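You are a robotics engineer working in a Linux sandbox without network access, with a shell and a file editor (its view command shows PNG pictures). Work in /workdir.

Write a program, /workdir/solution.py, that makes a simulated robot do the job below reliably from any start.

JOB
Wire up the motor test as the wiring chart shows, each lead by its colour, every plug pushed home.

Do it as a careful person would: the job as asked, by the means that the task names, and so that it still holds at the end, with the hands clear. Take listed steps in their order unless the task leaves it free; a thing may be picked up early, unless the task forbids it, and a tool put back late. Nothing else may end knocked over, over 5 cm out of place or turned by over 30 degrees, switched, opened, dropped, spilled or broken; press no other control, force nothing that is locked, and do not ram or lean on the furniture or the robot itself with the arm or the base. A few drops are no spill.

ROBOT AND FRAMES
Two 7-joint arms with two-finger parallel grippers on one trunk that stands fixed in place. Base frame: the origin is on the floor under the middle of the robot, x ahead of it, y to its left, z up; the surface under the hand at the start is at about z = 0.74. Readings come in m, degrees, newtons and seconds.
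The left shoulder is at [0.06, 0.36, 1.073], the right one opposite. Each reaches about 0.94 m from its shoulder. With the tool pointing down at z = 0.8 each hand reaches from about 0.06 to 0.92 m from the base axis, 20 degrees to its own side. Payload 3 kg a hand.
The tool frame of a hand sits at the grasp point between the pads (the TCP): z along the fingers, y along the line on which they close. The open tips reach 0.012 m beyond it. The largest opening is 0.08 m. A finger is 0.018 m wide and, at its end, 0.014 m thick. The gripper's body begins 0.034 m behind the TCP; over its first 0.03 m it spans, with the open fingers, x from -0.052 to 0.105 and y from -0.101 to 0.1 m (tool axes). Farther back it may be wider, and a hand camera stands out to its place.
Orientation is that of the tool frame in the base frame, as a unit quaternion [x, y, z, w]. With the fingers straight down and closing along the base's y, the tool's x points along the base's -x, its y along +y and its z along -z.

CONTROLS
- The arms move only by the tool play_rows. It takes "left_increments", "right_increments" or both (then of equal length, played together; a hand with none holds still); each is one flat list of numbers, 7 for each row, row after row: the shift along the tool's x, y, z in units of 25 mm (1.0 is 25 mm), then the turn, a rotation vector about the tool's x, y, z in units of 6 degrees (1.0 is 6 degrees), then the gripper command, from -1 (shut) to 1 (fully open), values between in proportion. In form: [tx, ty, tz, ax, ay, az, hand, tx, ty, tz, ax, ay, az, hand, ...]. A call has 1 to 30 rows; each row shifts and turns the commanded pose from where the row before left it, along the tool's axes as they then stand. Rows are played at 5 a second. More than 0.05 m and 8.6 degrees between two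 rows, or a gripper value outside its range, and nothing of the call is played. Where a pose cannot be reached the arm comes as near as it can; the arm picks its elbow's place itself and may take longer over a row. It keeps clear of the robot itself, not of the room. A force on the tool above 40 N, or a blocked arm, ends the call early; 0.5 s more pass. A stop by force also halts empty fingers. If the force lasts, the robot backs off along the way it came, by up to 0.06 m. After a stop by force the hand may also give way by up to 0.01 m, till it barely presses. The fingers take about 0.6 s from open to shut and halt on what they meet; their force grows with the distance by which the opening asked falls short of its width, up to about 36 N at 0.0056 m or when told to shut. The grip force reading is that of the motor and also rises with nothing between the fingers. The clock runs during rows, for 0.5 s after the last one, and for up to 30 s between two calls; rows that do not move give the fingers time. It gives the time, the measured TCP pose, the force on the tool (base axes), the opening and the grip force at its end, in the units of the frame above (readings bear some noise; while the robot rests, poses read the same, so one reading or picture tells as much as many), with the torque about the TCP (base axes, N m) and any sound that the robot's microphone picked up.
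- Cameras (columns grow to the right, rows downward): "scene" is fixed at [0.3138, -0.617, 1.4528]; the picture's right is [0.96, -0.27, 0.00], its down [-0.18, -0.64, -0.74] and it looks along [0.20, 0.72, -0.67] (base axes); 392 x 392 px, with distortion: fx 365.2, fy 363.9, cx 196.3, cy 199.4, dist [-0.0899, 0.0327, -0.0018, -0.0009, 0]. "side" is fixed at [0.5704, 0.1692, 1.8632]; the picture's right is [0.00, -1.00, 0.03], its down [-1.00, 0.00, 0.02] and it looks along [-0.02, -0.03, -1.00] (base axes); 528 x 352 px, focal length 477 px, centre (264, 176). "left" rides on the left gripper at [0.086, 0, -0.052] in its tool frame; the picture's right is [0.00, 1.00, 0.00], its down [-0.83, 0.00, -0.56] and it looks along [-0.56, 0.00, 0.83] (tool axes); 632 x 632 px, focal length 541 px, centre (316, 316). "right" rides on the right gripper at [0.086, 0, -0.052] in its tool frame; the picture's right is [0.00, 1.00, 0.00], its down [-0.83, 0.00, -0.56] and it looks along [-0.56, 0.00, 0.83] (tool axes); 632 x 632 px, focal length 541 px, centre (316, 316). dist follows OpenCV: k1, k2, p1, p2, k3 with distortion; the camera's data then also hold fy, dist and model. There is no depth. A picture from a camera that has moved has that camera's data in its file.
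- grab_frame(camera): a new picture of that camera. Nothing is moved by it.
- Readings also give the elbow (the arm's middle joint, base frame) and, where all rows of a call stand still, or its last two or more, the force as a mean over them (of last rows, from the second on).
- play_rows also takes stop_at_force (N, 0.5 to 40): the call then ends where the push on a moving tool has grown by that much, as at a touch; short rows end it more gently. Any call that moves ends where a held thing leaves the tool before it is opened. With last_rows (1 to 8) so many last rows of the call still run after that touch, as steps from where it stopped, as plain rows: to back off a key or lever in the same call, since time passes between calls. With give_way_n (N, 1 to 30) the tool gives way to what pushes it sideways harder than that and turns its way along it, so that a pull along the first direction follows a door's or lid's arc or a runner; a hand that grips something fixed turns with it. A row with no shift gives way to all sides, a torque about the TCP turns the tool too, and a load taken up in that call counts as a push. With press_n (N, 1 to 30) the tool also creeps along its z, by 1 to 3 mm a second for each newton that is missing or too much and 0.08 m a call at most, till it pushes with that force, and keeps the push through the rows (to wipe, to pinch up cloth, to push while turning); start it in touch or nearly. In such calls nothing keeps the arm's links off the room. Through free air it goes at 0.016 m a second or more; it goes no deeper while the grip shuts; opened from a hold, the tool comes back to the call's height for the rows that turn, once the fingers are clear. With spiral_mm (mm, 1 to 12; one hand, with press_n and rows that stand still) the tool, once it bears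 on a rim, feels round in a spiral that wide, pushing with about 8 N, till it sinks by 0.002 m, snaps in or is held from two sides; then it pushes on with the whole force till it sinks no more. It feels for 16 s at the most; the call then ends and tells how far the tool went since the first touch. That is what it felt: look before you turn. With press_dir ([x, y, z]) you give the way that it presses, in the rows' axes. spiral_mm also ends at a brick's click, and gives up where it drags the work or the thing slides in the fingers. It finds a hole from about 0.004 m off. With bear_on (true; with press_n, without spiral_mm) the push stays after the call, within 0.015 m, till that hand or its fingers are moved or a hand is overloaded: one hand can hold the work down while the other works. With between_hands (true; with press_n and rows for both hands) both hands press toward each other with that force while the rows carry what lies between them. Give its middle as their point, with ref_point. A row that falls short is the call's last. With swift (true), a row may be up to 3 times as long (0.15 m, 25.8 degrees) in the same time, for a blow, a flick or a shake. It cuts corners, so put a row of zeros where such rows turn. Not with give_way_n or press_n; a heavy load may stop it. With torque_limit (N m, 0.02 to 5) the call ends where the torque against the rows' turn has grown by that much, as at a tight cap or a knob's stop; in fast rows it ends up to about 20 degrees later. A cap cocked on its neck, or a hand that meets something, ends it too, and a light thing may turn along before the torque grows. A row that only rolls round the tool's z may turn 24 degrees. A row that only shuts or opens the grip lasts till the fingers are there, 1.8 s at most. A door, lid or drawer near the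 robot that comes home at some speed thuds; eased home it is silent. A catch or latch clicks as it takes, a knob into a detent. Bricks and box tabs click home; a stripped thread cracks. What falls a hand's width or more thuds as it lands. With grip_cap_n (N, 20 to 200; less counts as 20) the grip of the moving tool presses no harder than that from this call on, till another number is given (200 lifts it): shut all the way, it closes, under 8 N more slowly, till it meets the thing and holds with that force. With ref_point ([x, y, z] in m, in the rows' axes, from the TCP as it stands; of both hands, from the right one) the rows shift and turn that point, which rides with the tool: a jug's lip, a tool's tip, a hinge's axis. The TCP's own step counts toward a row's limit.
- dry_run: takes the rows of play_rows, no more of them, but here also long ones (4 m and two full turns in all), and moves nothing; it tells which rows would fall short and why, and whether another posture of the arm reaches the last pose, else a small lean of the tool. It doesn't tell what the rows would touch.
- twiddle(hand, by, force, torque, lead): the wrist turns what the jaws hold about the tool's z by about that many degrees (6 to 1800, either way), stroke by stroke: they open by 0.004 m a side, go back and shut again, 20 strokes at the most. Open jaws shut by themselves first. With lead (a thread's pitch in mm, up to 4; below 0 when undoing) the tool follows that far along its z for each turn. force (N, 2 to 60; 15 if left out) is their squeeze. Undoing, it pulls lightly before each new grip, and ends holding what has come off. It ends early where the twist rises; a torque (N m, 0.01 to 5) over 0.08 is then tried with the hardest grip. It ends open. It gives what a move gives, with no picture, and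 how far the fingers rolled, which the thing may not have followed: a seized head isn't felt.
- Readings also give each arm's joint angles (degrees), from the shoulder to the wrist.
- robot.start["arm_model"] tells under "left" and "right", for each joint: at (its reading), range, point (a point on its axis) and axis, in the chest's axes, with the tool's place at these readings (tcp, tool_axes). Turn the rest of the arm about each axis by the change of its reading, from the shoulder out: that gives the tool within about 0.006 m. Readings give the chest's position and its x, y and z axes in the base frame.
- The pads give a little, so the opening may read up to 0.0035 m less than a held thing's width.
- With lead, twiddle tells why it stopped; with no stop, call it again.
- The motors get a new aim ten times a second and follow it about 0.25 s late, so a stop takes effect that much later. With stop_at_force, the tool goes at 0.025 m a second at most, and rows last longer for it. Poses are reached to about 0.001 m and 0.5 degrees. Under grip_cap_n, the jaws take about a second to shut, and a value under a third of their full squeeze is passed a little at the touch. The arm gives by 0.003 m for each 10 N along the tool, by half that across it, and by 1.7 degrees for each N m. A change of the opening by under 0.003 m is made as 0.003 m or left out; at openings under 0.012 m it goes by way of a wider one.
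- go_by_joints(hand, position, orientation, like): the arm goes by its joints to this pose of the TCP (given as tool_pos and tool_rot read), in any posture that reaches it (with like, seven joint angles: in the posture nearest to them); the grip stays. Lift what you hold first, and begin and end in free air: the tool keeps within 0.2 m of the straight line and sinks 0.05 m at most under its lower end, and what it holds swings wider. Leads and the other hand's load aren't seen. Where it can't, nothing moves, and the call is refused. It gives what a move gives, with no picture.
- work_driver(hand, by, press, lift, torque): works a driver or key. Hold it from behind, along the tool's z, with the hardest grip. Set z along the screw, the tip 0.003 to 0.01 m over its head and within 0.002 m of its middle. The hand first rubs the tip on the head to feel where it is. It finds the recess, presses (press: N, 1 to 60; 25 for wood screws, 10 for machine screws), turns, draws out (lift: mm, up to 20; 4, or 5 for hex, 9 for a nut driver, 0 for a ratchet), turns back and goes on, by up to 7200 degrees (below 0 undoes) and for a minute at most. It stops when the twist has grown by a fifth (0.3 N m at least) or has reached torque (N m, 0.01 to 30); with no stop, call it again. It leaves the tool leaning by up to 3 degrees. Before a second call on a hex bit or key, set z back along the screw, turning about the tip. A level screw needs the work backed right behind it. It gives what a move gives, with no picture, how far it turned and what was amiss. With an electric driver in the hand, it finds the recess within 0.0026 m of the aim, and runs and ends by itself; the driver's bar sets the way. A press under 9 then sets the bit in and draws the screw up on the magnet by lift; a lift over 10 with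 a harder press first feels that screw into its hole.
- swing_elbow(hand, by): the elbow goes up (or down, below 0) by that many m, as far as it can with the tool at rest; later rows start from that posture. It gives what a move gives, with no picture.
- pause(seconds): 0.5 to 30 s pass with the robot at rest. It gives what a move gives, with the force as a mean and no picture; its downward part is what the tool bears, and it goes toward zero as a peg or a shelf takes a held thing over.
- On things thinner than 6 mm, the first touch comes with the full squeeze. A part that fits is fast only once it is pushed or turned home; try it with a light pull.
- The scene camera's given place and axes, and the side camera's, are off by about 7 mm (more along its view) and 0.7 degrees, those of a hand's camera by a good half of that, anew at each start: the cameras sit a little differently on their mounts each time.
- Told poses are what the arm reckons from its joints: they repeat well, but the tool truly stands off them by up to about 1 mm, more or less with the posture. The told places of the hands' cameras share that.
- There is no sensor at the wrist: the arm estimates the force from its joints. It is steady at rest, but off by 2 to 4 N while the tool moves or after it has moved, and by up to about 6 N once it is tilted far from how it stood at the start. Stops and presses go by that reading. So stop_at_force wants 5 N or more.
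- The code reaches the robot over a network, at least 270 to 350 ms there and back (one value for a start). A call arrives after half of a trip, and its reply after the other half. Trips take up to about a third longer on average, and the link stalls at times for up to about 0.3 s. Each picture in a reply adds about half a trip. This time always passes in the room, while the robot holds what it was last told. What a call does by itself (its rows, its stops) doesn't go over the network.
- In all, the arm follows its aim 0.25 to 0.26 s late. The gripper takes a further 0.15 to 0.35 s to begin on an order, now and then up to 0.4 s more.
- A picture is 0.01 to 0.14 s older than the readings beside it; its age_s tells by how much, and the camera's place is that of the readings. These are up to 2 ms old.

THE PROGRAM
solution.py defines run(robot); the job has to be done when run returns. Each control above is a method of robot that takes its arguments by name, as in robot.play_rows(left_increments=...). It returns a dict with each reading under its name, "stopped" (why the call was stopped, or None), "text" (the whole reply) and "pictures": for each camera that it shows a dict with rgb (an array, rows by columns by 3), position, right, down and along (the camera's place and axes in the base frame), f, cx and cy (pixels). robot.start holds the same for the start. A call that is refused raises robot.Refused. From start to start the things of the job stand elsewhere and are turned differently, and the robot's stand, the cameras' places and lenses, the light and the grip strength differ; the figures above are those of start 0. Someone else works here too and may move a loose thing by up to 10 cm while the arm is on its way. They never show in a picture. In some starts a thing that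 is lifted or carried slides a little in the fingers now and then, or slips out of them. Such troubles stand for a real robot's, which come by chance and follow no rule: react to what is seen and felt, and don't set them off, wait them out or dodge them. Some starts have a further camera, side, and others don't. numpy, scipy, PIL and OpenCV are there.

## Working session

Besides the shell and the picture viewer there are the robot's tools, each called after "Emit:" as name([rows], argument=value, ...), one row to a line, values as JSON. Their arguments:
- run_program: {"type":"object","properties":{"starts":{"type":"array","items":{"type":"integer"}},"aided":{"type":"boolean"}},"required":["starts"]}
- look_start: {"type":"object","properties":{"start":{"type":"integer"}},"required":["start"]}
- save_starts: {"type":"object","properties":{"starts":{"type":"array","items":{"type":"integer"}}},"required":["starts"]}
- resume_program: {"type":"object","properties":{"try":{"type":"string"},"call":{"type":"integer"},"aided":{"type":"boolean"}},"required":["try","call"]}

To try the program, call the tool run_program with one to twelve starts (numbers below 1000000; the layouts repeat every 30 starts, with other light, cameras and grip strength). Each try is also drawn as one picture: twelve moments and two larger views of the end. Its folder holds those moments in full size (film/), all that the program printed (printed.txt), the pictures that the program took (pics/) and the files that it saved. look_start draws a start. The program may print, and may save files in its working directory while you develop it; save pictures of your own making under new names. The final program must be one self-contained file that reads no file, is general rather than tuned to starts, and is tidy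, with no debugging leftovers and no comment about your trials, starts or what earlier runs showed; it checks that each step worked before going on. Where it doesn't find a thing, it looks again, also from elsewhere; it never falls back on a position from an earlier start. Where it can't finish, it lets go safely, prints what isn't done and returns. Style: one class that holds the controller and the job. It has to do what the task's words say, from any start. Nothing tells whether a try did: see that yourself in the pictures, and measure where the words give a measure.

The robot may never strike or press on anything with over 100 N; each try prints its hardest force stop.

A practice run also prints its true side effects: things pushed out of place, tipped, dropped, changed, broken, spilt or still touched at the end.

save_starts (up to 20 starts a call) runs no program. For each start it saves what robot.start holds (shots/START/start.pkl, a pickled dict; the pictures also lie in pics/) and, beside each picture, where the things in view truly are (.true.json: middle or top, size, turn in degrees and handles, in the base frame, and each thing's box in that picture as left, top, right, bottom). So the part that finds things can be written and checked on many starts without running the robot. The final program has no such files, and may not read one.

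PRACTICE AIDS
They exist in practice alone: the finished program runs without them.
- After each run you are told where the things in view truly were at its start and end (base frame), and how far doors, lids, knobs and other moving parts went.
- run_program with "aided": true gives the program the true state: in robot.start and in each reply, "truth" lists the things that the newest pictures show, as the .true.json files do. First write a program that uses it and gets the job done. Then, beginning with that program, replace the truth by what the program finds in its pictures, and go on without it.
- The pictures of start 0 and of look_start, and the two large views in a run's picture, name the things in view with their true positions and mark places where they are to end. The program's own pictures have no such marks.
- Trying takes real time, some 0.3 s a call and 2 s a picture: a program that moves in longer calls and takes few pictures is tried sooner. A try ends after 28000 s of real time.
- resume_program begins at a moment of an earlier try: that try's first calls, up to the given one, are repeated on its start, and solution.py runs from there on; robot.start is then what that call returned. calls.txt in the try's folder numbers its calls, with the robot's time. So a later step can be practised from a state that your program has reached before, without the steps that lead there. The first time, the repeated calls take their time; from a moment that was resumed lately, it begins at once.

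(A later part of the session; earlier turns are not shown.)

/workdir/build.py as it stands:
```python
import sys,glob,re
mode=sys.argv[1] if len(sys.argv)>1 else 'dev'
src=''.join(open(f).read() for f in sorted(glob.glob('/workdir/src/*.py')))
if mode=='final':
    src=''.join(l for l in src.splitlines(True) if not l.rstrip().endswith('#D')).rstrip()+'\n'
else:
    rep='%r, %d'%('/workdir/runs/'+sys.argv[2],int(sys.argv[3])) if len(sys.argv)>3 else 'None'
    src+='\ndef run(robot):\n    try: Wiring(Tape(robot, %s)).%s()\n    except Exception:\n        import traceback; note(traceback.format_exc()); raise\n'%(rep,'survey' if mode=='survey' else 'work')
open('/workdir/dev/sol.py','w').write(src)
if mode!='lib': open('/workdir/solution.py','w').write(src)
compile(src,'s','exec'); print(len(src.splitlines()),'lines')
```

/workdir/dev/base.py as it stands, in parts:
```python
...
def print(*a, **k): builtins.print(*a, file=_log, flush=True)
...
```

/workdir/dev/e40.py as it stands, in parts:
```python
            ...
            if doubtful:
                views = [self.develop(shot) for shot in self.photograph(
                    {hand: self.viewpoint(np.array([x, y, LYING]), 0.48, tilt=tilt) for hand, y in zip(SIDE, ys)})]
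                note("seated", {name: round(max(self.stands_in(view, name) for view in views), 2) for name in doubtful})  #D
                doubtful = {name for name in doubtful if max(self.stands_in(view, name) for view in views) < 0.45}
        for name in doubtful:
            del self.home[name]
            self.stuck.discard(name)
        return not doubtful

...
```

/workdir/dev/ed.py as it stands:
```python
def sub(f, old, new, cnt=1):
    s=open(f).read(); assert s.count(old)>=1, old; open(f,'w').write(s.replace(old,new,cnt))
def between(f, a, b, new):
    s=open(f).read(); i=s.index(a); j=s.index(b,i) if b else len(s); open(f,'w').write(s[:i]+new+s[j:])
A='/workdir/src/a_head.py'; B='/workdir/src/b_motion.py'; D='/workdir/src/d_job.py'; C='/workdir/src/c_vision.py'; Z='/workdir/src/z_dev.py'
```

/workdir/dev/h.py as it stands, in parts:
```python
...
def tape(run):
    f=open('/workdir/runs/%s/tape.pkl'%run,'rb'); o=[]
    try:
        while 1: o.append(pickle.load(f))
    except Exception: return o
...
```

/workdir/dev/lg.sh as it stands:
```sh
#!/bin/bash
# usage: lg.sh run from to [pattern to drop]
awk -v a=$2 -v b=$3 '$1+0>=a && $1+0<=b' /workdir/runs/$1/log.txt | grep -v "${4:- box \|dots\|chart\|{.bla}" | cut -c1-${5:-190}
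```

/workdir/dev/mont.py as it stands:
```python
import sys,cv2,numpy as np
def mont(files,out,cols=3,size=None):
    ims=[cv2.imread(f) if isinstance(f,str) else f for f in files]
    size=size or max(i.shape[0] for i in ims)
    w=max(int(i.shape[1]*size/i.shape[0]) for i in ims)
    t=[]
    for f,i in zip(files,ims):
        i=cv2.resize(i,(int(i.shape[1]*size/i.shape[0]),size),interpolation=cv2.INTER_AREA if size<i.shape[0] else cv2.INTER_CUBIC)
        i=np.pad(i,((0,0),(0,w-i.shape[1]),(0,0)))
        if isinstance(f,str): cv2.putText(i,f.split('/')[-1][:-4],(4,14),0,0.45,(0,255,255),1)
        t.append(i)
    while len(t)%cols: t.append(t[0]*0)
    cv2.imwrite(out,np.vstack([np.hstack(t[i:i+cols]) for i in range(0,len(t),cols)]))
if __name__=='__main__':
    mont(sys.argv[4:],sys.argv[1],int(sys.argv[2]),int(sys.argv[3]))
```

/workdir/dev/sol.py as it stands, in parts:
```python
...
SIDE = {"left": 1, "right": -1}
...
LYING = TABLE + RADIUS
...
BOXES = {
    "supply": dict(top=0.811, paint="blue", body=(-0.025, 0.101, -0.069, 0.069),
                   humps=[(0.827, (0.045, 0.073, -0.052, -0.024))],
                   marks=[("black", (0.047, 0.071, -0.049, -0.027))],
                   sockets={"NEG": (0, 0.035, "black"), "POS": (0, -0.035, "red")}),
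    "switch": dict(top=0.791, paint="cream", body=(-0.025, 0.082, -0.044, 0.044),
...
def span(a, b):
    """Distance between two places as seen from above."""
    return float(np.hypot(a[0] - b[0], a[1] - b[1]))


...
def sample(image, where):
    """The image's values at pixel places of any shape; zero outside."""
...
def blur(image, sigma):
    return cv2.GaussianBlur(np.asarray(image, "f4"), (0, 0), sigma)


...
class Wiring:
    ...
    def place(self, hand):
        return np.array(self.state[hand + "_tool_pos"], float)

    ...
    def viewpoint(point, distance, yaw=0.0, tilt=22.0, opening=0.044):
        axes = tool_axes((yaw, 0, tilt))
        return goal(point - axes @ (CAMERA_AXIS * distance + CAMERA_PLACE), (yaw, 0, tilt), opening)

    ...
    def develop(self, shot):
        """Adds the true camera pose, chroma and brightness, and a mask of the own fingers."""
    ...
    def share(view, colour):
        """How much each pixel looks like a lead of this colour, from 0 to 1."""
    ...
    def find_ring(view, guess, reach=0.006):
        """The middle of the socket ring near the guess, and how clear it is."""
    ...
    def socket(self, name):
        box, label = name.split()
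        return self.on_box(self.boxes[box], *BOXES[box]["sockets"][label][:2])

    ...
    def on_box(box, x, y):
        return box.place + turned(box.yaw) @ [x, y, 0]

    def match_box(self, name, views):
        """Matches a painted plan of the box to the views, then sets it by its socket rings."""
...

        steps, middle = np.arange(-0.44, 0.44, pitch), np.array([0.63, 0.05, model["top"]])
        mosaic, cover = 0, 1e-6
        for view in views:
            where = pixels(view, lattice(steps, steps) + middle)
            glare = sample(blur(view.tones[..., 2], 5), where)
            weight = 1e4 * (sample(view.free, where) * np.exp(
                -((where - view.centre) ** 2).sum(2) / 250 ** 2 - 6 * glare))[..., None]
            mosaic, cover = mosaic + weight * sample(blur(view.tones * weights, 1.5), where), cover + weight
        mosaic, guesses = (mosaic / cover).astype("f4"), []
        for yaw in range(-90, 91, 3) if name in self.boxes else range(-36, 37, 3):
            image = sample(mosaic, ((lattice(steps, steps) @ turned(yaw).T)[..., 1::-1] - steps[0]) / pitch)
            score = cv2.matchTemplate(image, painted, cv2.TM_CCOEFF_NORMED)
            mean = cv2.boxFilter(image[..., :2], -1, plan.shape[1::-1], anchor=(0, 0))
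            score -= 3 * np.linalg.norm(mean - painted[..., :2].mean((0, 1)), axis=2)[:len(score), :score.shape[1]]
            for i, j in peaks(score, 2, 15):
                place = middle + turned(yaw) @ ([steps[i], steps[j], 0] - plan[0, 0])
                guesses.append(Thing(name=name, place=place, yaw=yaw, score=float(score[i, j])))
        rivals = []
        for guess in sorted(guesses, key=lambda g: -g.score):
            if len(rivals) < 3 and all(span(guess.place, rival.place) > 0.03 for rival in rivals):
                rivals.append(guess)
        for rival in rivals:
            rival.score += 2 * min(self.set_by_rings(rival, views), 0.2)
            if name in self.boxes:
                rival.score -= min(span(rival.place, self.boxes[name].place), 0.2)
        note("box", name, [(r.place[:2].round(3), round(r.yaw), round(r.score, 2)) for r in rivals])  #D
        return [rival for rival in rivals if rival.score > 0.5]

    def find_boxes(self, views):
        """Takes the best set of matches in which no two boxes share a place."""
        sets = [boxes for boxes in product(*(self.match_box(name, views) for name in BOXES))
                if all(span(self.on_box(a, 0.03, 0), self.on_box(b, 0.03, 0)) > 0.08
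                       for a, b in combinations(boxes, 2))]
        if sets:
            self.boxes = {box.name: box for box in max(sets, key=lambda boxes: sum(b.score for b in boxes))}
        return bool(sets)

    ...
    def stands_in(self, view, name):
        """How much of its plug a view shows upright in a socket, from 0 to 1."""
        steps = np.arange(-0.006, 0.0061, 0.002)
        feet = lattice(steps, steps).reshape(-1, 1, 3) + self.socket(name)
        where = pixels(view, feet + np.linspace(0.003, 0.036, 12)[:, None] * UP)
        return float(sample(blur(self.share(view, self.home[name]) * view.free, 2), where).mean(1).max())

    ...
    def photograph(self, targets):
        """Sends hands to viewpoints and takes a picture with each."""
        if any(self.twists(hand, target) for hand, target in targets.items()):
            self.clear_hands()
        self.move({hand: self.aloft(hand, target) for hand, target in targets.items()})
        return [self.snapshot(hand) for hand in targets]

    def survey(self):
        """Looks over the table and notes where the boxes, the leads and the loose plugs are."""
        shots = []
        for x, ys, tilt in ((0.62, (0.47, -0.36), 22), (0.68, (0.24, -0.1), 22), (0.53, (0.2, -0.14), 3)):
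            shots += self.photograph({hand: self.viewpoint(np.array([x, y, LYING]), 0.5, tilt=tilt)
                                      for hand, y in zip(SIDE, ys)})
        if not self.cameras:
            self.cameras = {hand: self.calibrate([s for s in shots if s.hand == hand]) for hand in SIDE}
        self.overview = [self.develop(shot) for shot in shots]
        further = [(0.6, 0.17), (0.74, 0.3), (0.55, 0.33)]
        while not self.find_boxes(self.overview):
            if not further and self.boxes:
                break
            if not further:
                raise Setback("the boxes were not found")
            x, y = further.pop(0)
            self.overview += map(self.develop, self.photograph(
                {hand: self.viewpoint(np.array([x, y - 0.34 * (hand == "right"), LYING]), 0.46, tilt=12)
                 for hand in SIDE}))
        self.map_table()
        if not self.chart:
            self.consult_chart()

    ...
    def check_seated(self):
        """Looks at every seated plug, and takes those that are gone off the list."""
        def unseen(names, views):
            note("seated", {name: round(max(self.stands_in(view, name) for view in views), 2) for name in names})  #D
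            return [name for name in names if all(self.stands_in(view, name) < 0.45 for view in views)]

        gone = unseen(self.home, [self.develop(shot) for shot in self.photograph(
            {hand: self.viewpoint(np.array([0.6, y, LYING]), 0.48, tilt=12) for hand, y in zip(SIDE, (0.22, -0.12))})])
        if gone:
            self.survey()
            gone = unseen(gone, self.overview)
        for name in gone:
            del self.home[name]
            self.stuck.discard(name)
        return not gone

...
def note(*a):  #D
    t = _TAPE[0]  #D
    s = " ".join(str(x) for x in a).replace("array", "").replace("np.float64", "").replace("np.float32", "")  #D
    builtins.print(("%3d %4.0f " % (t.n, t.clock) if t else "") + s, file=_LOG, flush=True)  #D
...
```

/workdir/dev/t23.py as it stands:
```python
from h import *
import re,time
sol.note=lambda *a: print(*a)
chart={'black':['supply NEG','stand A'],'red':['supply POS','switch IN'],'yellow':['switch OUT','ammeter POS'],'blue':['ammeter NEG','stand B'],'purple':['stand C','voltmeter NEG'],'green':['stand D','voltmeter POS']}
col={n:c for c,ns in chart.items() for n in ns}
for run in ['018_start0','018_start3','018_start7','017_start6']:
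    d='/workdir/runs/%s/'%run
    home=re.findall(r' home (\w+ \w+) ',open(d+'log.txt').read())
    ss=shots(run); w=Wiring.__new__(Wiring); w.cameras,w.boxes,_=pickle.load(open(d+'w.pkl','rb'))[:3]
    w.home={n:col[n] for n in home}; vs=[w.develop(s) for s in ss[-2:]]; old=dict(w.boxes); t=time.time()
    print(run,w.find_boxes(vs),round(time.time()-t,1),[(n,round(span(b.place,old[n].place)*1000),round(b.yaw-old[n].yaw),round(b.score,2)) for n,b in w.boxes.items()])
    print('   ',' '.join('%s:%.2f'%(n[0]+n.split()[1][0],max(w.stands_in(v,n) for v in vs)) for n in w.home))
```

```bash
cd /workdir/dev; cat > e42.py <<'EOF'
from ed import *
sub(C, '''            mosaic, cover = mosaic + weight * sample(blur(view.tones * weights, 1.5), where), cover + weight
''', '''            tones = view.tones * weights
            for colour in set(self.laid) - {"black", "red", model["paint"]}:
                tones[blur(self.share(view, colour), 1.5) > 0.15] = tone[model["paint"]]
            mosaic, cover = mosaic + weight * sample(blur(tones, 1.5), where), cover + weight
''')
sub(C, '''            if name in self.boxes:
                rival.score -= min(span(rival.place, self.boxes[name].place), 0.2)
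''', '')
between(C, '''    def find_boxes(self''', '''                if all(span(self.on_box(a''', '''    def shows(self, views, name):
        """Whether the views show a socket's plug, or else its ring, where it is thought to be."""
        if name in self.home:
            return any(self.stands_in(view, name) > 0.45 for view in views)
        return any(self.find_ring(view, self.socket(name))[1] > 0.08 for view in views)

    def find_boxes(self, views):
        """Takes the best set of matches in which no two boxes share a place."""
        def matches(name):
            if name in self.boxes and all(self.shows(views, f"{name} {label}") for label in BOXES[name]["sockets"]):
                return [self.boxes[name]]
            return self.match_box(name, views) + ([Thing(**vars(self.boxes[name]) | {"score": 0.6})] if self.boxes else [])

        sets = [boxes for boxes in product(*map(matches, BOXES))
''')
sub(D, '''            if not further and self.boxes:
                break
''', '')
between(D, '''        def unseen(names''', '''        for name in gone:''', '''        views = [self.develop(shot) for shot in self.photograph(
            {hand: self.viewpoint(np.array([0.6, y, LYING]), 0.48, tilt=12) for hand, y in zip(SIDE, (0.22, -0.12))})]
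        note("seated", {name: round(max(self.stands_in(view, name) for view in views), 2) for name in self.home})  #D
        gone = [name for name in self.home if not self.shows(views, name)]
        if gone:
            self.survey()
            gone = [name for name in gone if not self.shows(self.overview, name)]
''')
EOF
python3 e42.py; cd ..; python3 build.py lib; cd dev; sed -i 's/    w.home={n:col\[n\] for n in home};/    w.laid={col[n]:0 for n in home}; w.home={n:col[n] for n in home};/' t23.py; python3 t23.py | sed 's/array//g' | cut -c1-170
```

```text
1552 lines
018_start0 True 0.1 [('supply', 0, 0, 0.88), ('switch', 0, 0, 1.34), ('ammeter', 0, 0, 1.31), ('voltmeter', 0, 0, 1.24), ('stand', 0, 0, 0.98)]
    sD:0.97 vP:0.92 vN:0.98 sC:0.98 sA:0.97 sN:0.91 sB:0.98 aN:0.99 sP:0.95 sI:0.72 aP:0.97 sO:0.57
box voltmeter [(([ 0.475, -0.157]), -54, 0.96), (([0.758, 0.144]), 66, 0.89), (([0.745, 0.116]), -69, 0.84)]
018_start3 True 1.8 [('supply', 0, 0, 0.88), ('switch', 0, 0, 1.3), ('ammeter', 0, 0, 1.32), ('voltmeter', 44, -50, 0.96), ('stand', 0, 0, 0.99)]
    sD:0.96 vP:0.94 vN:0.98 sC:0.98 sA:0.99 sN:0.96 sB:0.98 aN:0.99 sP:0.95 sI:0.95 aP:0.97 sO:0.98
box switch [(([ 0.722, -0.186]), 69, 0.41), (([ 0.696, -0.167]), 33, 0.41), (([ 0.686, -0.137]), -6, 0.41)]
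box ammeter [(([ 0.738, -0.11 ]), 0, 1.17), (([ 0.712, -0.127]), 66, 0.69), (([ 0.747, -0.08 ]), -21, 0.44)]
box voltmeter [(([0.623, 0.127]), 84, 0.73), (([0.473, 0.064]), 90, 0.66), (([0.417, 0.102]), 36, 0.66)]
018_start7 True 5.5 [('supply', 0, 0, 0.89), ('switch', 0, 0, 0.6), ('ammeter', 2, 0, 1.17), ('voltmeter', 202, 80, 0.66), ('stand', 0, 0, 0.96)]
    sD:0.94 vP:0.00 vN:0.00
017_start6 True 0.1 [('supply', 0, 0, 0.89), ('switch', 0, 0, 1.3), ('ammeter', 0, 0, 1.33), ('voltmeter', 0, 0, 1.23), ('stand', 0, 0, 1.06)]
    sD:0.95 vP:0.90 sA:0.98 sN:0.93
```

```bash
cd /workdir; sed -i 's/{"score": 0.6}/{"score": 0.75}/' src/c_vision.py; python3 build.py dev
```

```text
1552 lines
```

Emit:
run_program(starts=[2,4,5,6,8,9,10,11], aided=true)

```text
start 2: the program ran to its end; ended at 1107 s after 537 calls; force stops 0; side effects: none; picture: runs/022_start2/film.png
truly, at the start (base frame, m): red lead middle [0.844, 0.317, 0.743]; red plug middle [0.725, 0.366, 0.746], turned -116.0 degrees; red plug middle [0.708, 0.33, 0.746], turned -115.0 degrees; yellow lead middle [0.661, -0.34, 0.743]; yellow plug middle [0.531, -0.376, 0.746], turned -64.0 degrees; yellow plug middle [0.549, -0.412, 0.746], turned -67.0 degrees; blue lead middle [0.614, 0.292, 0.742]; blue plug middle [0.485, 0.327, 0.746], turned -97.0 degrees; blue plug middle [0.48, 0.287, 0.746], turned -97.0 degrees; black lead middle [0.587, -0.191, 0.742]; black plug middle [0.484, -0.105, 0.746], turned -121.0 degrees; black plug middle [0.463, -0.14, 0.746], turned -121.0 degrees; green lead middle [0.755, 0.297, 0.743]; green plug middle [0.62, 0.295, 0.746], turned -82.0 degrees; green plug middle [0.628, 0.256, 0.746], turned -78.0 degrees; purple lead middle [0.721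, -0.309, 0.745]
truly, at the end (base frame, m): red lead middle [0.736, 0.097, 0.819]; red plug middle [0.736, 0.138, 0.821], turned 81.0 degrees; red plug middle [0.745, 0.044, 0.801], turned 44.0 degrees; yellow lead middle [0.672, -0.074, 0.82]; yellow plug middle [0.749, -0.136, 0.801], turned -100.0 degrees; yellow plug middle [0.745, -0.004, 0.801], turned 102.0 degrees; blue lead middle [0.634, -0.093, 0.817]; blue plug middle [0.741, -0.08, 0.801], turned -44.0 degrees; blue plug middle [0.646, 0.012, 0.783], turned 174.0 degrees; black lead middle [0.652, 0.207, 0.809]; black plug middle [0.65, 0.202, 0.783], turned 107.0 degrees; black plug middle [0.729, 0.208, 0.821], turned -81.0 degrees; green lead middle [0.512, -0.04, 0.788]; green plug middle [0.586, 0.014, 0.783], turned 100.0 degrees; green plug middle [0.568, -0.113, 0.801], turned -109.0 degrees; purple lead middle [0.543, 0.049, 0.794]
not plugged: [] set()

start 4: the program ran to its end; ended at 1922 s after 941 calls; force stops 0; side effects: none; picture: runs/022_start4/film.png
truly, at the start (base frame, m): red lead middle [0.596, 0.24, 0.742]; red plug middle [0.48, 0.307, 0.746], turned -111.0 degrees; red plug middle [0.465, 0.269, 0.746], turned -112.0 degrees; yellow lead middle [0.641, -0.294, 0.742]; yellow plug middle [0.513, -0.246, 0.746], turned -85.0 degrees; yellow plug middle [0.516, -0.286, 0.746], turned -85.0 degrees; blue lead middle [0.643, 0.436, 0.743]; blue plug middle [0.542, 0.524, 0.746], turned -124.0 degrees; blue plug middle [0.521, 0.49, 0.746], turned -118.0 degrees; black lead middle [0.602, -0.12, 0.742]; black plug middle [0.467, -0.147, 0.746], turned -58.0 degrees; black plug middle [0.489, -0.182, 0.746], turned -58.0 degrees; green lead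 middle [0.674, 0.422, 0.744]; green plug middle [0.544, 0.389, 0.746], turned -68.0 degrees; green plug middle [0.557, 0.353, 0.746], turned -63.0 degrees; purple lead middle [0.786, -0.223, 0.742]
truly, at the end (base frame, m): red lead middle [0.659, 0.107, 0.81]; red plug middle [0.734, 0.091, 0.801], turned -23.0 degrees; red plug middle [0.723, 0.185, 0.821], turned 98.0 degrees; yellow lead middle [0.668, -0.137, 0.769]; yellow plug middle [0.553, -0.265, 0.746], turned 152.0 degrees; yellow plug middle [0.734, -0.089, 0.801], turned 101.0 degrees; blue lead middle [0.642, -0.055, 0.814]; blue plug middle [0.74, -0.034, 0.801], turned 150.0 degrees; blue plug middle [0.643, 0.06, 0.783], turned 179.0 degrees; black lead middle [0.667, 0.275, 0.79]; black plug middle [0.729, 0.254, 0.821], turned 5.0 degrees; black plug middle [0.641, 0.25, 0.783], turned 127.0 degrees; green lead middle [0.514, -0.005, 0.785]; green plug middle [0.583, 0.059, 0.783], turned 102.0 degrees; green plug middle [0.564, -0.08, 0.801], turned -97.0 degrees; purple lead middle [0.56, 0.091, 0.805]
not plugged: ['switch OUT'] set()

start 5: the program ran to its end; ended at 1034 s after 495 calls; force stops 0; side effects: none; picture: runs/022_start5/film.png
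truly, at the start (base frame, m): red lead middle [0.652, 0.225, 0.742]; red plug middle [0.522, 0.259, 0.746], turned -96.0 degrees; red plug middle [0.518, 0.219, 0.746], turned -96.0 degrees; yellow lead middle [0.595, -0.421, 0.742]; yellow plug middle [0.467, -0.38, 0.746], turned -99.0 degrees; yellow plug middle [0.461, -0.42, 0.746], turned -99.0 degrees; blue lead middle [0.704, 0.383, 0.742]; blue plug middle [0.569, 0.372, 0.746], turned -53.0 degrees; blue plug middle [0.593, 0.339, 0.746], turned -53.0 degrees; black lead middle [0.811, -0.327, 0.742]; black plug middle [0.68, -0.298, 0.746], turned -94.0 degrees; black plug middle [0.677, -0.338, 0.746], turned -94.0 degrees; green lead middle [0.574, 0.24, 0.746]; green plug middle [0.452, 0.194, 0.746], turned -63.0 degrees; green plug middle [0.471, 0.157, 0.746], turned -63.0 degrees; purple lead middle [0.831, -0.408, 0.742]
truly, at the end (base frame, m): red lead middle [0.694, -0.072, 0.809]; red plug middle [0.723, 0.026, 0.821], turned 97.0 degrees; red plug middle [0.755, -0.062, 0.801], turned -65.0 degrees; yellow lead middle [0.669, -0.151, 0.822]; yellow plug middle [0.753, -0.11, 0.801], turned -48.0 degrees; yellow plug middle [0.727, -0.243, 0.801], turned 83.0 degrees; blue lead middle [0.619, -0.147, 0.81]; blue plug middle [0.723, -0.187, 0.801], turned 15.0 degrees; blue plug middle [0.622, -0.106, 0.783], turned 170.0 degrees; black lead middle [0.612, 0.06, 0.826]; black plug middle [0.724, 0.096, 0.821], turned -132.0 degrees; black plug middle [0.631, 0.084, 0.783], turned 118.0 degrees; green lead middle [0.475, -0.208, 0.797]; green plug middle [0.562, -0.103, 0.783], turned 109.0 degrees; green plug middle [0.518, -0.243, 0.801], turned -104.0 degrees; purple lead middle [0.492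, -0.042, 0.792]
not plugged: [] set()

start 6: the program ran to its end; ended at 936 s after 453 calls; force stops 0; side effects: none; picture: runs/022_start6/film.png
truly, at the start (base frame, m): red lead middle [0.696, 0.452, 0.742]; red plug middle [0.568, 0.493, 0.746], turned -99.0 degrees; red plug middle [0.562, 0.453, 0.746], turned -99.0 degrees; yellow lead middle [0.584, -0.304, 0.742]; yellow plug middle [0.454, -0.273, 0.746], turned -95.0 degrees; yellow plug middle [0.45, -0.313, 0.746], turned -95.0 degrees; blue lead middle [0.557, 0.562, 0.742]; blue plug middle [0.424, 0.582, 0.746], turned -90.0 degrees; blue plug middle [0.424, 0.542, 0.746], turned -90.0 degrees; black lead middle [0.672, -0.212, 0.742]; black plug middle [0.583, -0.112, 0.746], turned -130.0 degrees; black plug middle [0.557, -0.143, 0.746], turned -130.0 degrees; green lead middle [0.477, 0.378, 0.742]; green plug middle [0.344, 0.348, 0.746], turned -59.0 degrees; green plug middle [0.365, 0.313, 0.746], turned -59.0 degrees; purple lead middle [0.532, -0.109, 0.745]
truly, at the end (base frame, m): red lead middle [0.6, 0.165, 0.804]; red plug middle [0.646, 0.147, 0.801], turned 165.0 degrees; red plug middle [0.64, 0.238, 0.821], turned 99.0 degrees; yellow lead middle [0.586, 0.057, 0.821]; yellow plug middle [0.645, -0.03, 0.801], turned 87.0 degrees; yellow plug middle [0.645, 0.099, 0.801], turned -137.0 degrees; blue lead middle [0.593, 0.02, 0.806]; blue plug middle [0.648, 0.026, 0.801], turned 70.0 degrees; blue plug middle [0.547, 0.104, 0.783], turned 173.0 degrees; black lead middle [0.567, 0.275, 0.808]; black plug middle [0.637, 0.307, 0.821], turned 69.0 degrees; black plug middle [0.544, 0.294, 0.786], turned 119.0 degrees; green lead middle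 [0.421, 0.01, 0.781]; green plug middle [0.468, -0.049, 0.801], turned 62.0 degrees; green plug middle [0.487, 0.103, 0.783], turned 115.0 degrees; purple lead middle [0.446, 0.161, 0.796]
not plugged: [] set()

start 8: the program ran to its end; ended at 927 s after 437 calls; force stops 0; side effects: none; picture: runs/022_start8/film.png
truly, at the start (base frame, m): red lead middle [0.689, 0.355, 0.742]; red plug middle [0.558, 0.38, 0.746], turned -92.0 degrees; red plug middle [0.556, 0.34, 0.746], turned -92.0 degrees; yellow lead middle [0.524, -0.381, 0.742]; yellow plug middle [0.407, -0.317, 0.746], turned -110.0 degrees; yellow plug middle [0.393, -0.354, 0.746], turned -110.0 degrees; blue lead middle [0.526, 0.394, 0.742]; blue plug middle [0.402, 0.376, 0.746], turned -89.0 degrees; blue plug middle [0.402, 0.336, 0.746], turned -89.0 degrees; black lead middle [0.634, -0.236, 0.743]; black plug middle [0.505, -0.197, 0.746], turned -98.0 degrees; black plug middle [0.5, -0.237, 0.746], turned -98.0 degrees; green lead middle [0.548, 0.28, 0.742]; green plug middle [0.414, 0.294, 0.746], turned -88.0 degrees; green plug middle [0.416, 0.254, 0.746], turned -88.0 degrees; purple lead middle [0.505, -0.192, 0.742]
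truly, at the end (base frame, m): red lead middle [0.574, 0.059, 0.824]; red plug middle [0.644, 0.041, 0.801], turned -71.0 degrees; red plug middle [0.633, 0.13, 0.821], turned 97.0 degrees; yellow lead middle [0.565, -0.053, 0.805]; yellow plug middle [0.64, -0.007, 0.801], turned -50.0 degrees; yellow plug middle [0.628, -0.136, 0.801], turned 87.0 degrees; blue lead middle [0.557, 0.008, 0.809]; blue plug middle [0.532, -0.003, 0.783], turned 168.0 degrees; blue plug middle [0.638, -0.081, 0.801], turned 90.0 degrees; black lead middle [0.586, -0.282, 0.744]; black plug middle [0.457, -0.222, 0.746], turned 65.0 degrees; black plug middle [0.471, -0.248, 0.746], turned 75.0 degrees; green lead middle [0.416, -0.057, 0.786]; green plug middle [0.472, -0.001, 0.783], turned 107.0 degrees; green plug middle [0.466, -0.14, 0.801], turned -111.0 degrees; purple lead middle [0.459, 0.039, 0.796]
not plugged: ['supply NEG', 'stand A'] set()

start 9: the program ran to its end; ended at 1219 s after 569 calls; force stops 0; side effects: none; picture: runs/022_start9/film.png
truly, at the start (base frame, m): red lead middle [0.576, 0.254, 0.743]; red plug middle [0.425, 0.257, 0.746], turned -82.0 degrees; red plug middle [0.467, 0.225, 0.746], turned -94.0 degrees; yellow lead middle [0.626, -0.419, 0.744]; yellow plug middle [0.493, -0.453, 0.746], turned -70.0 degrees; yellow plug middle [0.515, -0.489, 0.746], turned -72.0 degrees; blue lead middle [0.776, 0.305, 0.742]; blue plug middle [0.647, 0.34, 0.746], turned -97.0 degrees; blue plug middle [0.643, 0.301, 0.746], turned -97.0 degrees; black lead middle [0.71, -0.345, 0.743]; black plug middle [0.582, -0.287, 0.746], turned -107.0 degrees; black plug middle [0.583, -0.328, 0.746], turned -107.0 degrees; green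 lead middle [0.543, 0.192, 0.742]; green plug middle [0.415, 0.166, 0.746], turned -76.0 degrees; green plug middle [0.424, 0.126, 0.746], turned -67.0 degrees; purple lead middle [0.569, -0.4, 0.744]
truly, at the end (base frame, m): red lead middle [0.659, 0.008, 0.832]; red plug middle [0.671, 0.032, 0.821], turned 82.0 degrees; red plug middle [0.716, -0.053, 0.801], turned -46.0 degrees; yellow lead middle [0.628, -0.157, 0.823]; yellow plug middle [0.685, -0.235, 0.801], turned 79.0 degrees; yellow plug middle [0.717, -0.101, 0.801], turned 101.0 degrees; blue lead middle [0.564, -0.159, 0.831]; blue plug middle [0.582, -0.09, 0.783], turned 159.0 degrees; blue plug middle [0.685, -0.179, 0.801], turned 8.0 degrees; black lead middle [0.615, 0.156, 0.803]; black plug middle [0.58, 0.1, 0.783], turned 142.0 degrees; black plug middle [0.675, 0.102, 0.821], turned -43.0 degrees; green lead middle [0.444, -0.146, 0.791]; green plug middle [0.522, -0.091, 0.783], turned 122.0 degrees; green plug middle [0.497, -0.218, 0.801], turned -152.0 degrees; purple lead middle [0.478, -0.009, 0.793]
not plugged: [] set()

start 10: the program ran to its end; ended at 1046 s after 503 calls; force stops 1, the hardest at 40 N; side effects: none; picture: runs/022_start10/film.png
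truly, at the start (base frame, m): red lead middle [0.73, 0.308, 0.742]; red plug middle [0.599, 0.334, 0.746], turned -93.0 degrees; red plug middle [0.597, 0.294, 0.746], turned -93.0 degrees; yellow lead middle [0.829, -0.447, 0.742]; yellow plug middle [0.7, -0.407, 0.746], turned -99.0 degrees; yellow plug middle [0.694, -0.446, 0.746], turned -99.0 degrees; blue lead middle [0.647, 0.399, 0.742]; blue plug middle [0.513, 0.394, 0.746], turned -80.0 degrees; blue plug middle [0.521, 0.355, 0.746], turned -80.0 degrees; black lead middle [0.575, -0.232, 0.742]; black plug middle [0.474, -0.143, 0.746], turned -100.0 degrees; black plug middle [0.468, -0.183, 0.746], turned -100.0 degrees; green lead middle [0.832, 0.294, 0.743]; green plug middle [0.703, 0.259, 0.746], turned -67.0 degrees; green plug middle [0.718, 0.222, 0.746], turned -66.0 degrees; purple lead middle [0.734, -0.374, 0.742]
truly, at the end (base frame, m): red lead middle [0.696, 0.086, 0.832]; red plug middle [0.721, 0.082, 0.821], turned 92.0 degrees; red plug middle [0.745, -0.006, 0.801], turned -67.0 degrees; yellow lead middle [0.674, -0.13, 0.815]; yellow plug middle [0.745, -0.054, 0.801], turned -90.0 degrees; yellow plug middle [0.748, -0.186, 0.801], turned 82.0 degrees; blue lead middle [0.674, -0.157, 0.792]; blue plug middle [0.638, -0.057, 0.783], turned 168.0 degrees; blue plug middle [0.749, -0.13, 0.801], turned -114.0 degrees; black lead middle [0.639, 0.18, 0.797]; black plug middle [0.721, 0.152, 0.821], turned 89.0 degrees; black plug middle [0.632, 0.133, 0.783], turned 115.0 degrees; green lead middle [0.504, -0.148, 0.805]; green plug middle [0.578, -0.059, 0.783], turned 124.0 degrees; green plug middle [0.537, -0.164, 0.801], turned 176.0 degrees; purple lead middle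 [0.527, 0.021, 0.787]
not plugged: [] set()

start 11: the program ran to its end; ended at 959 s after 468 calls; force stops 0; side effects: none; picture: runs/022_start11/film.png
truly, at the start (base frame, m): red lead middle [0.737, 0.268, 0.744]; red plug middle [0.595, 0.28, 0.746], turned -92.0 degrees; red plug middle [0.618, 0.226, 0.746], turned -80.0 degrees; yellow lead middle [0.591, -0.41, 0.743]; yellow plug middle [0.461, -0.384, 0.746], turned -92.0 degrees; yellow plug middle [0.46, -0.425, 0.746], turned -92.0 degrees; blue lead middle [0.705, 0.282, 0.744]; blue plug middle [0.601, 0.366, 0.746], turned -123.0 degrees; blue plug middle [0.58, 0.331, 0.746], turned -120.0 degrees; black lead middle [0.748, -0.353, 0.742]; black plug middle [0.63, -0.289, 0.746], turned -110.0 degrees; black plug middle [0.616, -0.327, 0.746], turned -110.0 degrees; green lead middle [0.719, 0.193, 0.742]; green plug middle [0.586, 0.192, 0.746], turned -85.0 degrees; green plug middle [0.589, 0.153, 0.746], turned -80.0 degrees; purple lead middle [0.676, -0.447, 0.742]
truly, at the end (base frame, m): red lead middle [0.689, -0.008, 0.813]; red plug middle [0.711, -0.053, 0.801], turned 150.0 degrees; red plug middle [0.724, 0.026, 0.821], turned -99.0 degrees; yellow lead middle [0.646, -0.154, 0.816]; yellow plug middle [0.725, -0.227, 0.801], turned 97.0 degrees; yellow plug middle [0.713, -0.101, 0.801], turned 132.0 degrees; blue lead middle [0.622, -0.187, 0.818]; blue plug middle [0.728, -0.171, 0.801], turned -48.0 degrees; blue plug middle [0.633, -0.093, 0.783], turned 157.0 degrees; black lead middle [0.636, 0.078, 0.818]; black plug middle [0.721, 0.096, 0.821], turned -150.0 degrees; black plug middle [0.629, 0.097, 0.783], turned 15.0 degrees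; green lead middle [0.499, -0.193, 0.798]; green plug middle [0.573, -0.094, 0.783], turned 103.0 degrees; green plug middle [0.571, -0.232, 0.801], turned -100.0 degrees; purple lead middle [0.523, -0.023, 0.786]
not plugged: [] set()
```

```bash
cd /workdir; cat > dev/an.sh <<'EOF'
#!/bin/bash
for r in /workdir/runs/$1_start*; do echo "## $(basename $r) pecks $(grep -c peck $r/log.txt) sweeps $(grep -c ' sweep' $r/log.txt) $(grep ' seated' $r/log.txt | tail -1 | grep -o '0\.[0-9]*' | sort | head -2 | tr '\n' ' ')"; grep "SETBACK\|SLID\|STOP\|shake\|outward\|REFUSED\|False\|press 30\|Trace\|Error" $r/log.txt | cut -c1-${2:-150}; done
EOF
chmod +x dev/an.sh; dev/an.sh 022
```

```text
## 022_start10 pecks 51 sweeps 0 0.0 0.0 
239  520 STOP stopped in row 4 (left hand): the force on the tool passed its limit at 40 N (the readings are from after the stop); the commanded pose 
437  895 SLID the yellow plug did not find the socket ammeter POS
## 022_start11 pecks 28 sweeps 0 0.24 0.85 
149  315 STOP stopped in row 8 (right hand): the force on the tool changed by as much as was asked; the commanded pose now lies on the row's line, as 
257  542 press 26 False [ 0.6324 -0.0932  0.7644] F [-11.6   8.8  26.2] w 0.0113
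263  551 press 30 True [ 0.6321 -0.0945  0.757 ] F [-8.2  5.  28.1] w 0.0113
## 022_start2 pecks 57 sweeps 0 0.0 0.93 
 39   92 press 26 False [0.5858 0.0125 0.7637] F [-10.9   5.2  25.8] w 0.011
 45  101 press 30 True [0.5855 0.0122 0.7591] F [-10.6   8.6  29.1] w 0.0112
505 1037 SLID the yellow plug did not find the socket switch OUT
## 022_start4 pecks 24 sweeps 0 0.93 0.95 
 77  171 press 26 False [ 0.5652 -0.0814  0.78  ] F [-4.5  5.  24.6] w 0.0112
 83  180 press 30 True [ 0.5655 -0.0815  0.777 ] F [-8.5  6.7 29. ] w 0.0114
116  252 press 26 False [ 0.5571 -0.0252  0.7802] F [-5.2 -6.5 26. ] w 0.0112
122  262 press 30 True [ 0.559  -0.0252  0.7761] F [-7.  -7.4 27.9] w 0.0112
219  473 press 26 False [0.7317 0.2538 0.8019] F [-7.4  2.2 25.5] w 0.0112
225  482 press 30 True [0.7321 0.2535 0.7962] F [-11.    1.7  29.4] w 0.0114
364  780 press 26 False [0.7349 0.0896 0.78  ] F [-8.4  3.2 25.4] w 0.0112
370  789 press 30 True [0.7355 0.0895 0.7752] F [-9.   1.6 28.9] w 0.0112
## 022_start5 pecks 36 sweeps 3 0.03 0.92 
## 022_start6 pecks 32 sweeps 1 0.93 0.93 
 83  178 outward
152  326 outward
167  363 SWING REFUSED left [0.5437 0.2937 0.9684] [-154.86      0.        0.2715] it found no way there; nothing moved
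312  656 press 26 False [0.6403 0.2374 0.7992] F [-6.6  1.5 26.2] w 0.0111
318  665 press 30 True [0.6411 0.2374 0.7954] F [-6.8  2.6 29.1] w 0.0113
## 022_start8 pecks 23 sweeps 0 0.93 0.94 
 88  192 outward
155  336 STOP stopped in row 8 (right hand): the force on the tool changed by as much as was asked; the commanded pose now lies on the row's line, as 
156  338 STOP stopped in row 2 (right hand): the force on the tool changed by as much as was asked; the commanded pose now lies on the row's line, as 
158  342 STOP stopped in row 8 (right hand): the force on the tool changed by as much as was asked; the commanded pose now lies on the row's line, as 
162  353 SETBACK the fingers did not close on the black plug alone
167  365 STOP stopped in row 7 (right hand): the force on the tool changed by as much as was asked; the commanded pose now lies on the row's line, as 
168  367 STOP stopped in row 3 (right hand): the force on the tool changed by as much as was asked; the commanded pose now lies on the row's line, as 
170  370 STOP stopped in row 7 (right hand): the force on the tool changed by as much as was asked; the commanded pose now lies on the row's line, as 
171  372 STOP stopped in row 3 (right hand): the force on the tool changed by as much as was asked; the commanded pose now lies on the row's line, as 
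171  372 SETBACK the fingers did not close on the black plug alone
188  406 STOP stopped in row 7 (right hand): the force on the tool changed by as much as was asked; the commanded pose now lies on the row's line, as 
189  408 STOP stopped in row 1 (right hand): the force on the tool changed by as much as was asked; the commanded pose now lies on the row's line, as 
191  412 STOP stopped in row 7 (right hand): the force on the tool changed by as much as was asked; the commanded pose now lies on the row's line, as 
192  413 STOP stopped in row 2 (right hand): the force on the tool changed by as much as was asked; the commanded pose now lies on the row's line, as 
192  413 SETBACK the fingers did not close on the black plug alone
414  887 STOP stopped in row 8 (right hand): the force on the tool changed by as much as was asked; the commanded pose now lies on the row's line, as 
415  889 STOP stopped in row 2 (right hand): the force on the tool changed by as much as was asked; the commanded pose now lies on the row's line, as 
420  898 SETBACK the fingers did not close on the black plug alone
## 022_start9 pecks 34 sweeps 0 0.87 0.92 
266  563 SETBACK the pin of the black plug was missed
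311  659 STOP stopped in row 7 (left hand): the force on the tool changed by as much as was asked; the commanded pose now lies on the row's line, as f
312  660 STOP stopped in row 2 (left hand): the force on the tool changed by as much as was asked; the commanded pose now lies on the row's line, as f
498 1060 STOP stopped in row 8 (right hand): the force on the tool changed by as much as was asked; the commanded pose now lies on the row's line, as 
499 1061 STOP stopped in row 2 (right hand): the force on the tool changed by as much as was asked; the commanded pose now lies on the row's line, as 
```

```bash
cd /workdir; dev/lg.sh 022_start6 166 182 xxx 170 | sed 's/TRUE.*//'; grep "home " runs/022_start6/log.txt | cut -c1-90; echo; grep "=====\|home \|seated\| box " runs/022_start4/log.txt | sed -n '/yellow/,$p' | cut -c1-160 | head -30
```

```text
166  363    move left [0.4824 0.2705 1.019 ] [45.  0.  0.] err [ 0.  -0.1 -0.4] F [1.7 0.  2.2] w 0.011 q [ 115   52 -110  140   50   73   19]
166  363    move right [ 0.42 -0.48  1.1 ] [90.  0.  0.] err [ 0.5 -0.8  0.9] F [ 0.7 -0.7 -0.5] w 0.0263 q [ -12  -31   -5  145   -3   67 -106]
166  363 insert stand A left yaw -154.86001054337234
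167  363 SWING REFUSED left [0.5437 0.2937 0.9684] [-154.86      0.        0.2715] it found no way there; nothing moved
168  369    move left [0.5437 0.2937 0.8714] [-155.    0.    0.] err [ 0.2 -0.3 -0.2] F [1.5 2.  3.4] w 0.0107 q [  61   17  -51  139   25   32 -165]
169  369 held score 3.35 sides 0.14 face 0.95 front [-2.9 -0.3 22.2] slant -0.2 
169  369 ring [-1.   0.6  0. ] 0.34
170  373    move left [0.5448 0.2943 0.8216] [-155.    0.    0.] err [0.2 0.2 0.3] F [0.1 0.8 2. ] w 0.0107 q [  53   24  -41  137   34   28 -171]
171  373 held score 2.56 sides 0.01 face 0.13 front [-3.5 -0.7 22.9] slant 1.1 
171  373 ring [-0.5  0.2  0. ] 0.36
172  376    move left [0.5454 0.2945 0.8113] [-155.    0.   -1.] err [-0.3 -0.7 -0.1] F [ 1.4 -0.3  1.8] w 0.0107 q [  52   26  -40  136   38   29 -173]
173  376    move left [0.5454 0.2945 0.8113] [-155.    0.   -1.] err [0.2 0.3 0. ] F [ 1.5 -0.5  1.2] w 0.0107 q [  52   26  -40  136   37   29 -174]
174  378 peck (0, 0) start [0.3 0.3 3. ] end [-0.3 -0.2 -4.5] depth 4.5 F [-0.3  2.2  5.3]
175  380 peck (0, 0) start [0.3 0.3 3. ] end [-0.5 -0.3 -7.3] depth 7.3 F [-0.2  1.9  5.5]
176  382 press 26 True [0.5427 0.294  0.76  ] F [-4.4  3.2 25. ] w 0.0111
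177  384 home stand A True [-0.4  0.1 12.9] tip_error 0.9
178  385    fingers left 0.024 0.0241 0.2
179  388    move left [0.5455 0.2944 0.99  ] [-155.    0.   -1.] err [-0.1  0.3 -0.7] F [0.9 1.5 1. ] w 0.0241 q [  66   -6  -59  135   -6   49 -143]
179  388 ===== black ['supply NEG']
180  392    swing left [0.3182 0.16   1.0511] [ 0.  0. 15.] [ 33 -31   0 150   9  74  30] None
181  394    move left [0.3182 0.16   1.0511] [ 0.  0. 15.] err [-0.1 -0.6 -0.1] F [1.  1.4 1.3] w 0.0441 q [ 33 -31   0 150   9  74  30]
 40   90 home stand D True [ 0.6  0.2 13.4] tip_error 1.6
 75  160 home voltmeter POS True [ 0.8 -0.3 14.2] tip_error 2.1
108  232 home voltmeter NEG True [ 1.4 -0.  13.9] tip_error 2.0
144  305 home stand C True [ 0.6 -0.1 14.5] tip_error 2.4
177  384 home stand A True [-0.4  0.1 12.9] tip_error 0.9
213  454 home supply NEG True [ 0.4 -0.2 17.5] tip_error 1.7
246  521 home stand B True [-0.1 -0.  14.2] tip_error 1.8
281  589 home ammeter NEG True [ 1.5  0.2 13.2] tip_error 1.3
319  667 home supply POS True [ 2.3 -0.  15.5] tip_error 1.3
355  740 home switch IN True [ 0.9 -0.7 14.2] tip_error 1.4
392  820 home ammeter POS True [ 0.9  0.3 13.6] tip_error 2.1
444  917 home switch OUT True [ 1.  -0.1 13.7] tip_error 1.9

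373  795 ===== yellow ['switch OUT', 'ammeter POS']
405  867 home ammeter POS True [ 1.8  0.  14.1] tip_error 1.3
407  871 ===== yellow ['switch OUT']
425  908 ===== yellow ['switch OUT']
442  942 ===== yellow ['switch OUT']
458  974 ===== yellow ['switch OUT']
475 1008 ===== yellow ['switch OUT']
492 1040 ===== yellow ['switch OUT']
509 1075 ===== yellow ['switch OUT']
526 1108 ===== yellow ['switch OUT']
543 1142 ===== yellow ['switch OUT']
560 1175 ===== yellow ['switch OUT']
577 1208 ===== yellow ['switch OUT']
594 1241 ===== yellow ['switch OUT']
611 1274 ===== yellow ['switch OUT']
628 1308 ===== yellow ['switch OUT']
645 1342 ===== yellow ['switch OUT']
662 1375 ===== yellow ['switch OUT']
679 1409 ===== yellow ['switch OUT']
696 1442 ===== yellow ['switch OUT']
713 1475 ===== yellow ['switch OUT']
730 1508 ===== yellow ['switch OUT']
747 1541 ===== yellow ['switch OUT']
764 1574 ===== yellow ['switch OUT']
781 1607 ===== yellow ['switch OUT']
798 1640 ===== yellow ['switch OUT']
815 1673 ===== yellow ['switch OUT']
832 1707 ===== yellow ['switch OUT']
849 1740 ===== yellow ['switch OUT']
866 1774 ===== yellow ['switch OUT']
```

```bash
cd /workdir/dev; python3 - <<'EOF'
from h import *
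T=tape('022_start6'); last=None
for n,(name,kw,r) in enumerate(T):
    if 172<n<220 and not isinstance(r,str):
        z=[(t['centre'],t['tilt']) for t in r.get('truth') or [] if t['name']=='black plug' and span(t['centre'],(0.544,0.294))<0.01]
        if (z and z!=last) or r.get('heard'): print(n,name,z,r.get('heard'),r.get('left_tool_pos'),r.get('left_ft_force'))
        last=z or last
print(T[176][2]['text'][:900])
EOF
cd ..; dev/lg.sh 022_start6 182 200 xxx 150 | sed 's/TRUE.*//'; dev/lg.sh 022_start4 407 442 xxx 170| sed 's/TRUE.*//;s/ err.*//'
```

```text
173 play_rows [([0.545, 0.295, 0.8], 1)] None [0.5456, 0.2948, 0.8113] [1.5, -0.5, 1.2]
174 play_rows [([0.545, 0.294, 0.793], 1)] None [0.5452, 0.2943, 0.8038] [-0.3, 2.2, 5.3]
175 play_rows [([0.544, 0.294, 0.79], 1)] None [0.545, 0.2942, 0.801] [-0.2, 1.9, 5.5]
176 play_rows [([0.545, 0.294, 0.784], 2)] snap [0.5455, 0.2946, 0.7953] [-4.4, 3.2, 25.0]
177 play_rows [([0.545, 0.294, 0.785], 2)] None [0.5455, 0.2945, 0.796] [1.0, 1.6, 4.2]
178 play_rows [([0.545, 0.295, 0.785], 2)] None [0.5455, 0.2944, 0.796] [1.2, 1.5, 2.8]
188 play_rows [([0.544, 0.294, 0.786], 1)] None [0.3399, 0.223, 0.9702] [-0.2, 0.0, 0.0]
212 play_rows [([0.544, 0.294, 0.786], 1)] snap [0.6379, 0.3072, 0.8327] [-1.0, 2.1, 25.4]
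clock: 382.1
left_tool_pos: [0.5455, 0.2946, 0.7953]
left_tool_rot: [0.976, 0.216, -0.01, 0.003]
left_ft_force: [-4.4, 3.2, 25.0]
left_mean force: [-4.01, 2.74, 21.65]
left_ft_torque: [-0.32, 0.38, 0.09]
left_opening: 0.0111
left_grasp_force: 35.3
left_joint angles: [48.7, 28.5, -36.3, 135.2, 39.6, 27.8, -175.6]
left_elbow: [0.235, 0.235, 1.3188]
right_tool_pos: [0.4195, -0.4812, 1.1015]
right_tool_rot: [0.708, -0.706, -0.001, 0.001]
right_ft_force: [1.0, 0.8, 0.0]
right_mean force: [0.98, 0.71, -0.13]
right_ft_torque: [-0.27, 0.3, 0.08]
right_opening: 0.0263
right_grasp_force: 0.0
right_joint angles: [-12.5, -31.2, -5.4, 144.6, -3.1, 66.8, -106.0]
right_elbow: [-0.033, -0.3469, 1.386]
left joints allow a turn about the tool's z of: [100.0, -310.0]
chest position: [-0.0005, -0.0002, 1.0728]
chest axes: [[1.0, 0.0, 0.0005], [0.0, 1.0, 0.0002], [-0.0005, -0.0002, 1.0]]
heard: snap
183  398    move left [0.3409 0.2229 0.8552] [39.  0.  0.] err [-0.1 -0.5  0.6] F [0.5 1.5 2.6] w 0.0201 q [ 18 -11  10 172   7  19  61]
184  398 grasp black left [0.3406 0.2233 0.7551] [39.  0.  0.] cost 2.2 score 0.69 [0.3406 0.2233 0.7459] -141 
185  400    move left [0.3406 0.2233 0.7901] [39.  0.  0.] err [ 0.1  0.2 -0.2] F [0.6 1.  3.2] w 0.0201 q [ 18   7   5 169 -13   4  74]
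186  402    move left [0.3406 0.2233 0.7551] [39.  0.  0.] err [-0.   0.5 -0.9] F [-0.1  0.5  2. ] w 0.0201 q [ 24  17  -3 167 -15  -5  76]
187  403    fingers left 0 0.0107 34.9
188  406    move left [0.3406 0.2233 0.97  ] [39.  0.  0.] err [-0.7 -0.3  0.2] F [-0.2  0.   0. ] w 0.0106 q [ 15 -36  13 168  10  48  57]
189  409    move left [0.44   0.2704 1.0286] [90.  0. 35.] err [ 0.1 -0.6  0.5] F [ 1.5 -0.1  2.6] w 0.0106 q [  6 -24  -6 153  40  57  67]
189  409    move right [0.44   0.0457 1.0872] [ 90.   0. -75.] err [ 0.6  0.3 -0.3] F [0.3 0.7 0.3] w 0.0263 q [  32   -7    4  139  103   54 -132]
190  409 held score 4.05 sides 0.27 face 1.00 front [13.8  0.6  8.1] slant 89.5 
191  413    move right [0.4396 0.2389 1.0356] [ 90.   0. -76.] err [ 0.6 -0.1  0.5] F [1.5 1.1 1.3] w 0.0263 q [  41   20   12  112  117   40 -140]
192  414    fingers right 0 0.0023 34.6
193  416    fingers left 0.03 0.0296 0.1
194  419    move left [0.4395 0.2712 1.0185] [ 90.   0. 124.] err [0.9 1.  0.5] F [ 2.  -0.7  3.4] w 0.0296 q [  3  27 -22 141  84 137  15]
195  419 held score 0.00 sides 0.71 face 0.14 front [-1.   0.9 21.6] slant 0.1 
196  421    fingers left 0 0.0111 35.3
197  423    fingers right 0.026 0.0263 0.1
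198  424    move right [0.4396 0.1808 1.0505] [ 90.   0. -76.] err [-0.4  0.1  0.5] F [0.8 2.5 0.2] w 0.0263 q [  38   11   11  122  114   44 -138]
199  428    move left [0.4403 0.2711 1.0186] [45.  0.  0.] err [0.4 0.1 0. ] F [0.6 1.4 2. ] w 0.0111 q [ 17 -24  -4 152  -2  52  60]
199  428    move right [ 0.42 -0.48  1.1 ] [90.  0.  0.] err [-1.4 -0.1 -2. ] F [1.3 1.6 0.9] w 0.0263 q [  -9  -32   -9  145   -5   66 -104]
199  428 insert supply NEG left yaw -177.16535781069098
200  435    swing left [0.6381 0.3087 0.9697] [-177.    0.   -0.] [   0   12    6  118   -2   49 -171] None
407  871    move right [ 0.734  -0.0895  0.99  ] [179.   0.  -0.]
407  871 ===== yellow ['switch OUT']
408  876    swing right [ 0.5382 -0.26    1.0511] [ 0.  0. 15.] [ 15   0  -4 119   3  76  10] None
409  878    move right [ 0.5382 -0.26    1.0511] [ 0.  0. 15.]
411  881    swing right [ 0.6067 -0.3269  0.97  ] [63.  0.  0.] [  3   7   0 125   0  48 -60] None
412  883    move right [ 0.6067 -0.3269  0.8552] [63.  0.  0.]
413  883 grasp yellow right [ 0.6053 -0.325   0.7552] [63.  0.  0.] cost 9.3 score 0.97 [ 0.6053 -0.325   0.746 ] -117 
414  885    move right [ 0.6053 -0.325   0.7902] [63.  0.  0.]
415  887    move right [ 0.6053 -0.325   0.7552] [63.  0.  0.]
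416  889    fingers right 0 0.0104 29.2
417  892    move right [ 0.6181 -0.3013  0.97  ] [63.  0.  0.]
418  895    swing right [ 0.6191 -0.3016  0.9696] [-35.   0.   0.] [  6  10   0 122   0  48  40] None
418  895 spot [ 0.56  -0.26   0.746] cost 0.0 room 0.154 apart 1.000 anchor 0.242
419  898    swing right [ 0.56 -0.26  0.97] [45.  0.  0.] [  5   2   6 133   0  46 -32] None
420  900    move right [ 0.56   -0.26    0.7957] [45.  0.  0.]
421  902    move right [ 0.56   -0.26    0.7577] [45.  0.  0.]
422  904    fingers right 0.026 0.0256 0.1
423  906    move right [ 0.56 -0.26  0.87] [45.  0.  0.]
425  908    move right [ 0.5589 -0.2605  0.95  ] [45. -0.  0.]
425  908 ===== yellow ['switch OUT']
426  911    move right [ 0.5382 -0.26    1.0511] [ 0.  0. 15.]
428  915    swing right [ 0.5511 -0.2616  0.97  ] [67.  0.  0.] [ 11   0   1 135   0  45 -56] None
429  916    move right [ 0.5511 -0.2616  0.8552] [67.  0.  0.]
430  916 grasp yellow right [ 0.5497 -0.2603  0.7551] [67.  0.  0.] cost 9.2 score 0.95 [ 0.5497 -0.2603  0.7459] -113 
431  918    move right [ 0.5497 -0.2603  0.7901] [67.  0.  0.]
432  922    move right [ 0.5497 -0.2603  0.7551] [67.  0.  0.]
433  923    fingers right 0 0.0106 28.6
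434  926    move right [ 0.5568 -0.2537  0.97  ] [67.  0.  0.]
435  929    swing right [ 0.5582 -0.2541  0.9699] [-35.   0.   0.] [ 10   1   1 133   0  46  46] None
435  929 spot [ 0.56  -0.26   0.746] cost 0.0 room 0.154 apart 1.000 anchor 0.242
436  932    swing right [ 0.56 -0.26  0.97] [45.  0.  0.] [  9   1   2 133   0  46 -33] None
437  934    move right [ 0.56   -0.26    0.7962] [45.  0.  0.]
438  936    move right [ 0.56   -0.26    0.7582] [45.  0.  0.]
439  938    fingers right 0.026 0.0256 0.0
440  940    move right [ 0.56 -0.26  0.87] [45.  0.  0.]
442  942    move right [ 0.5594 -0.261   0.95  ] [45.  0.  0.]
442  942 ===== yellow ['switch OUT']
```

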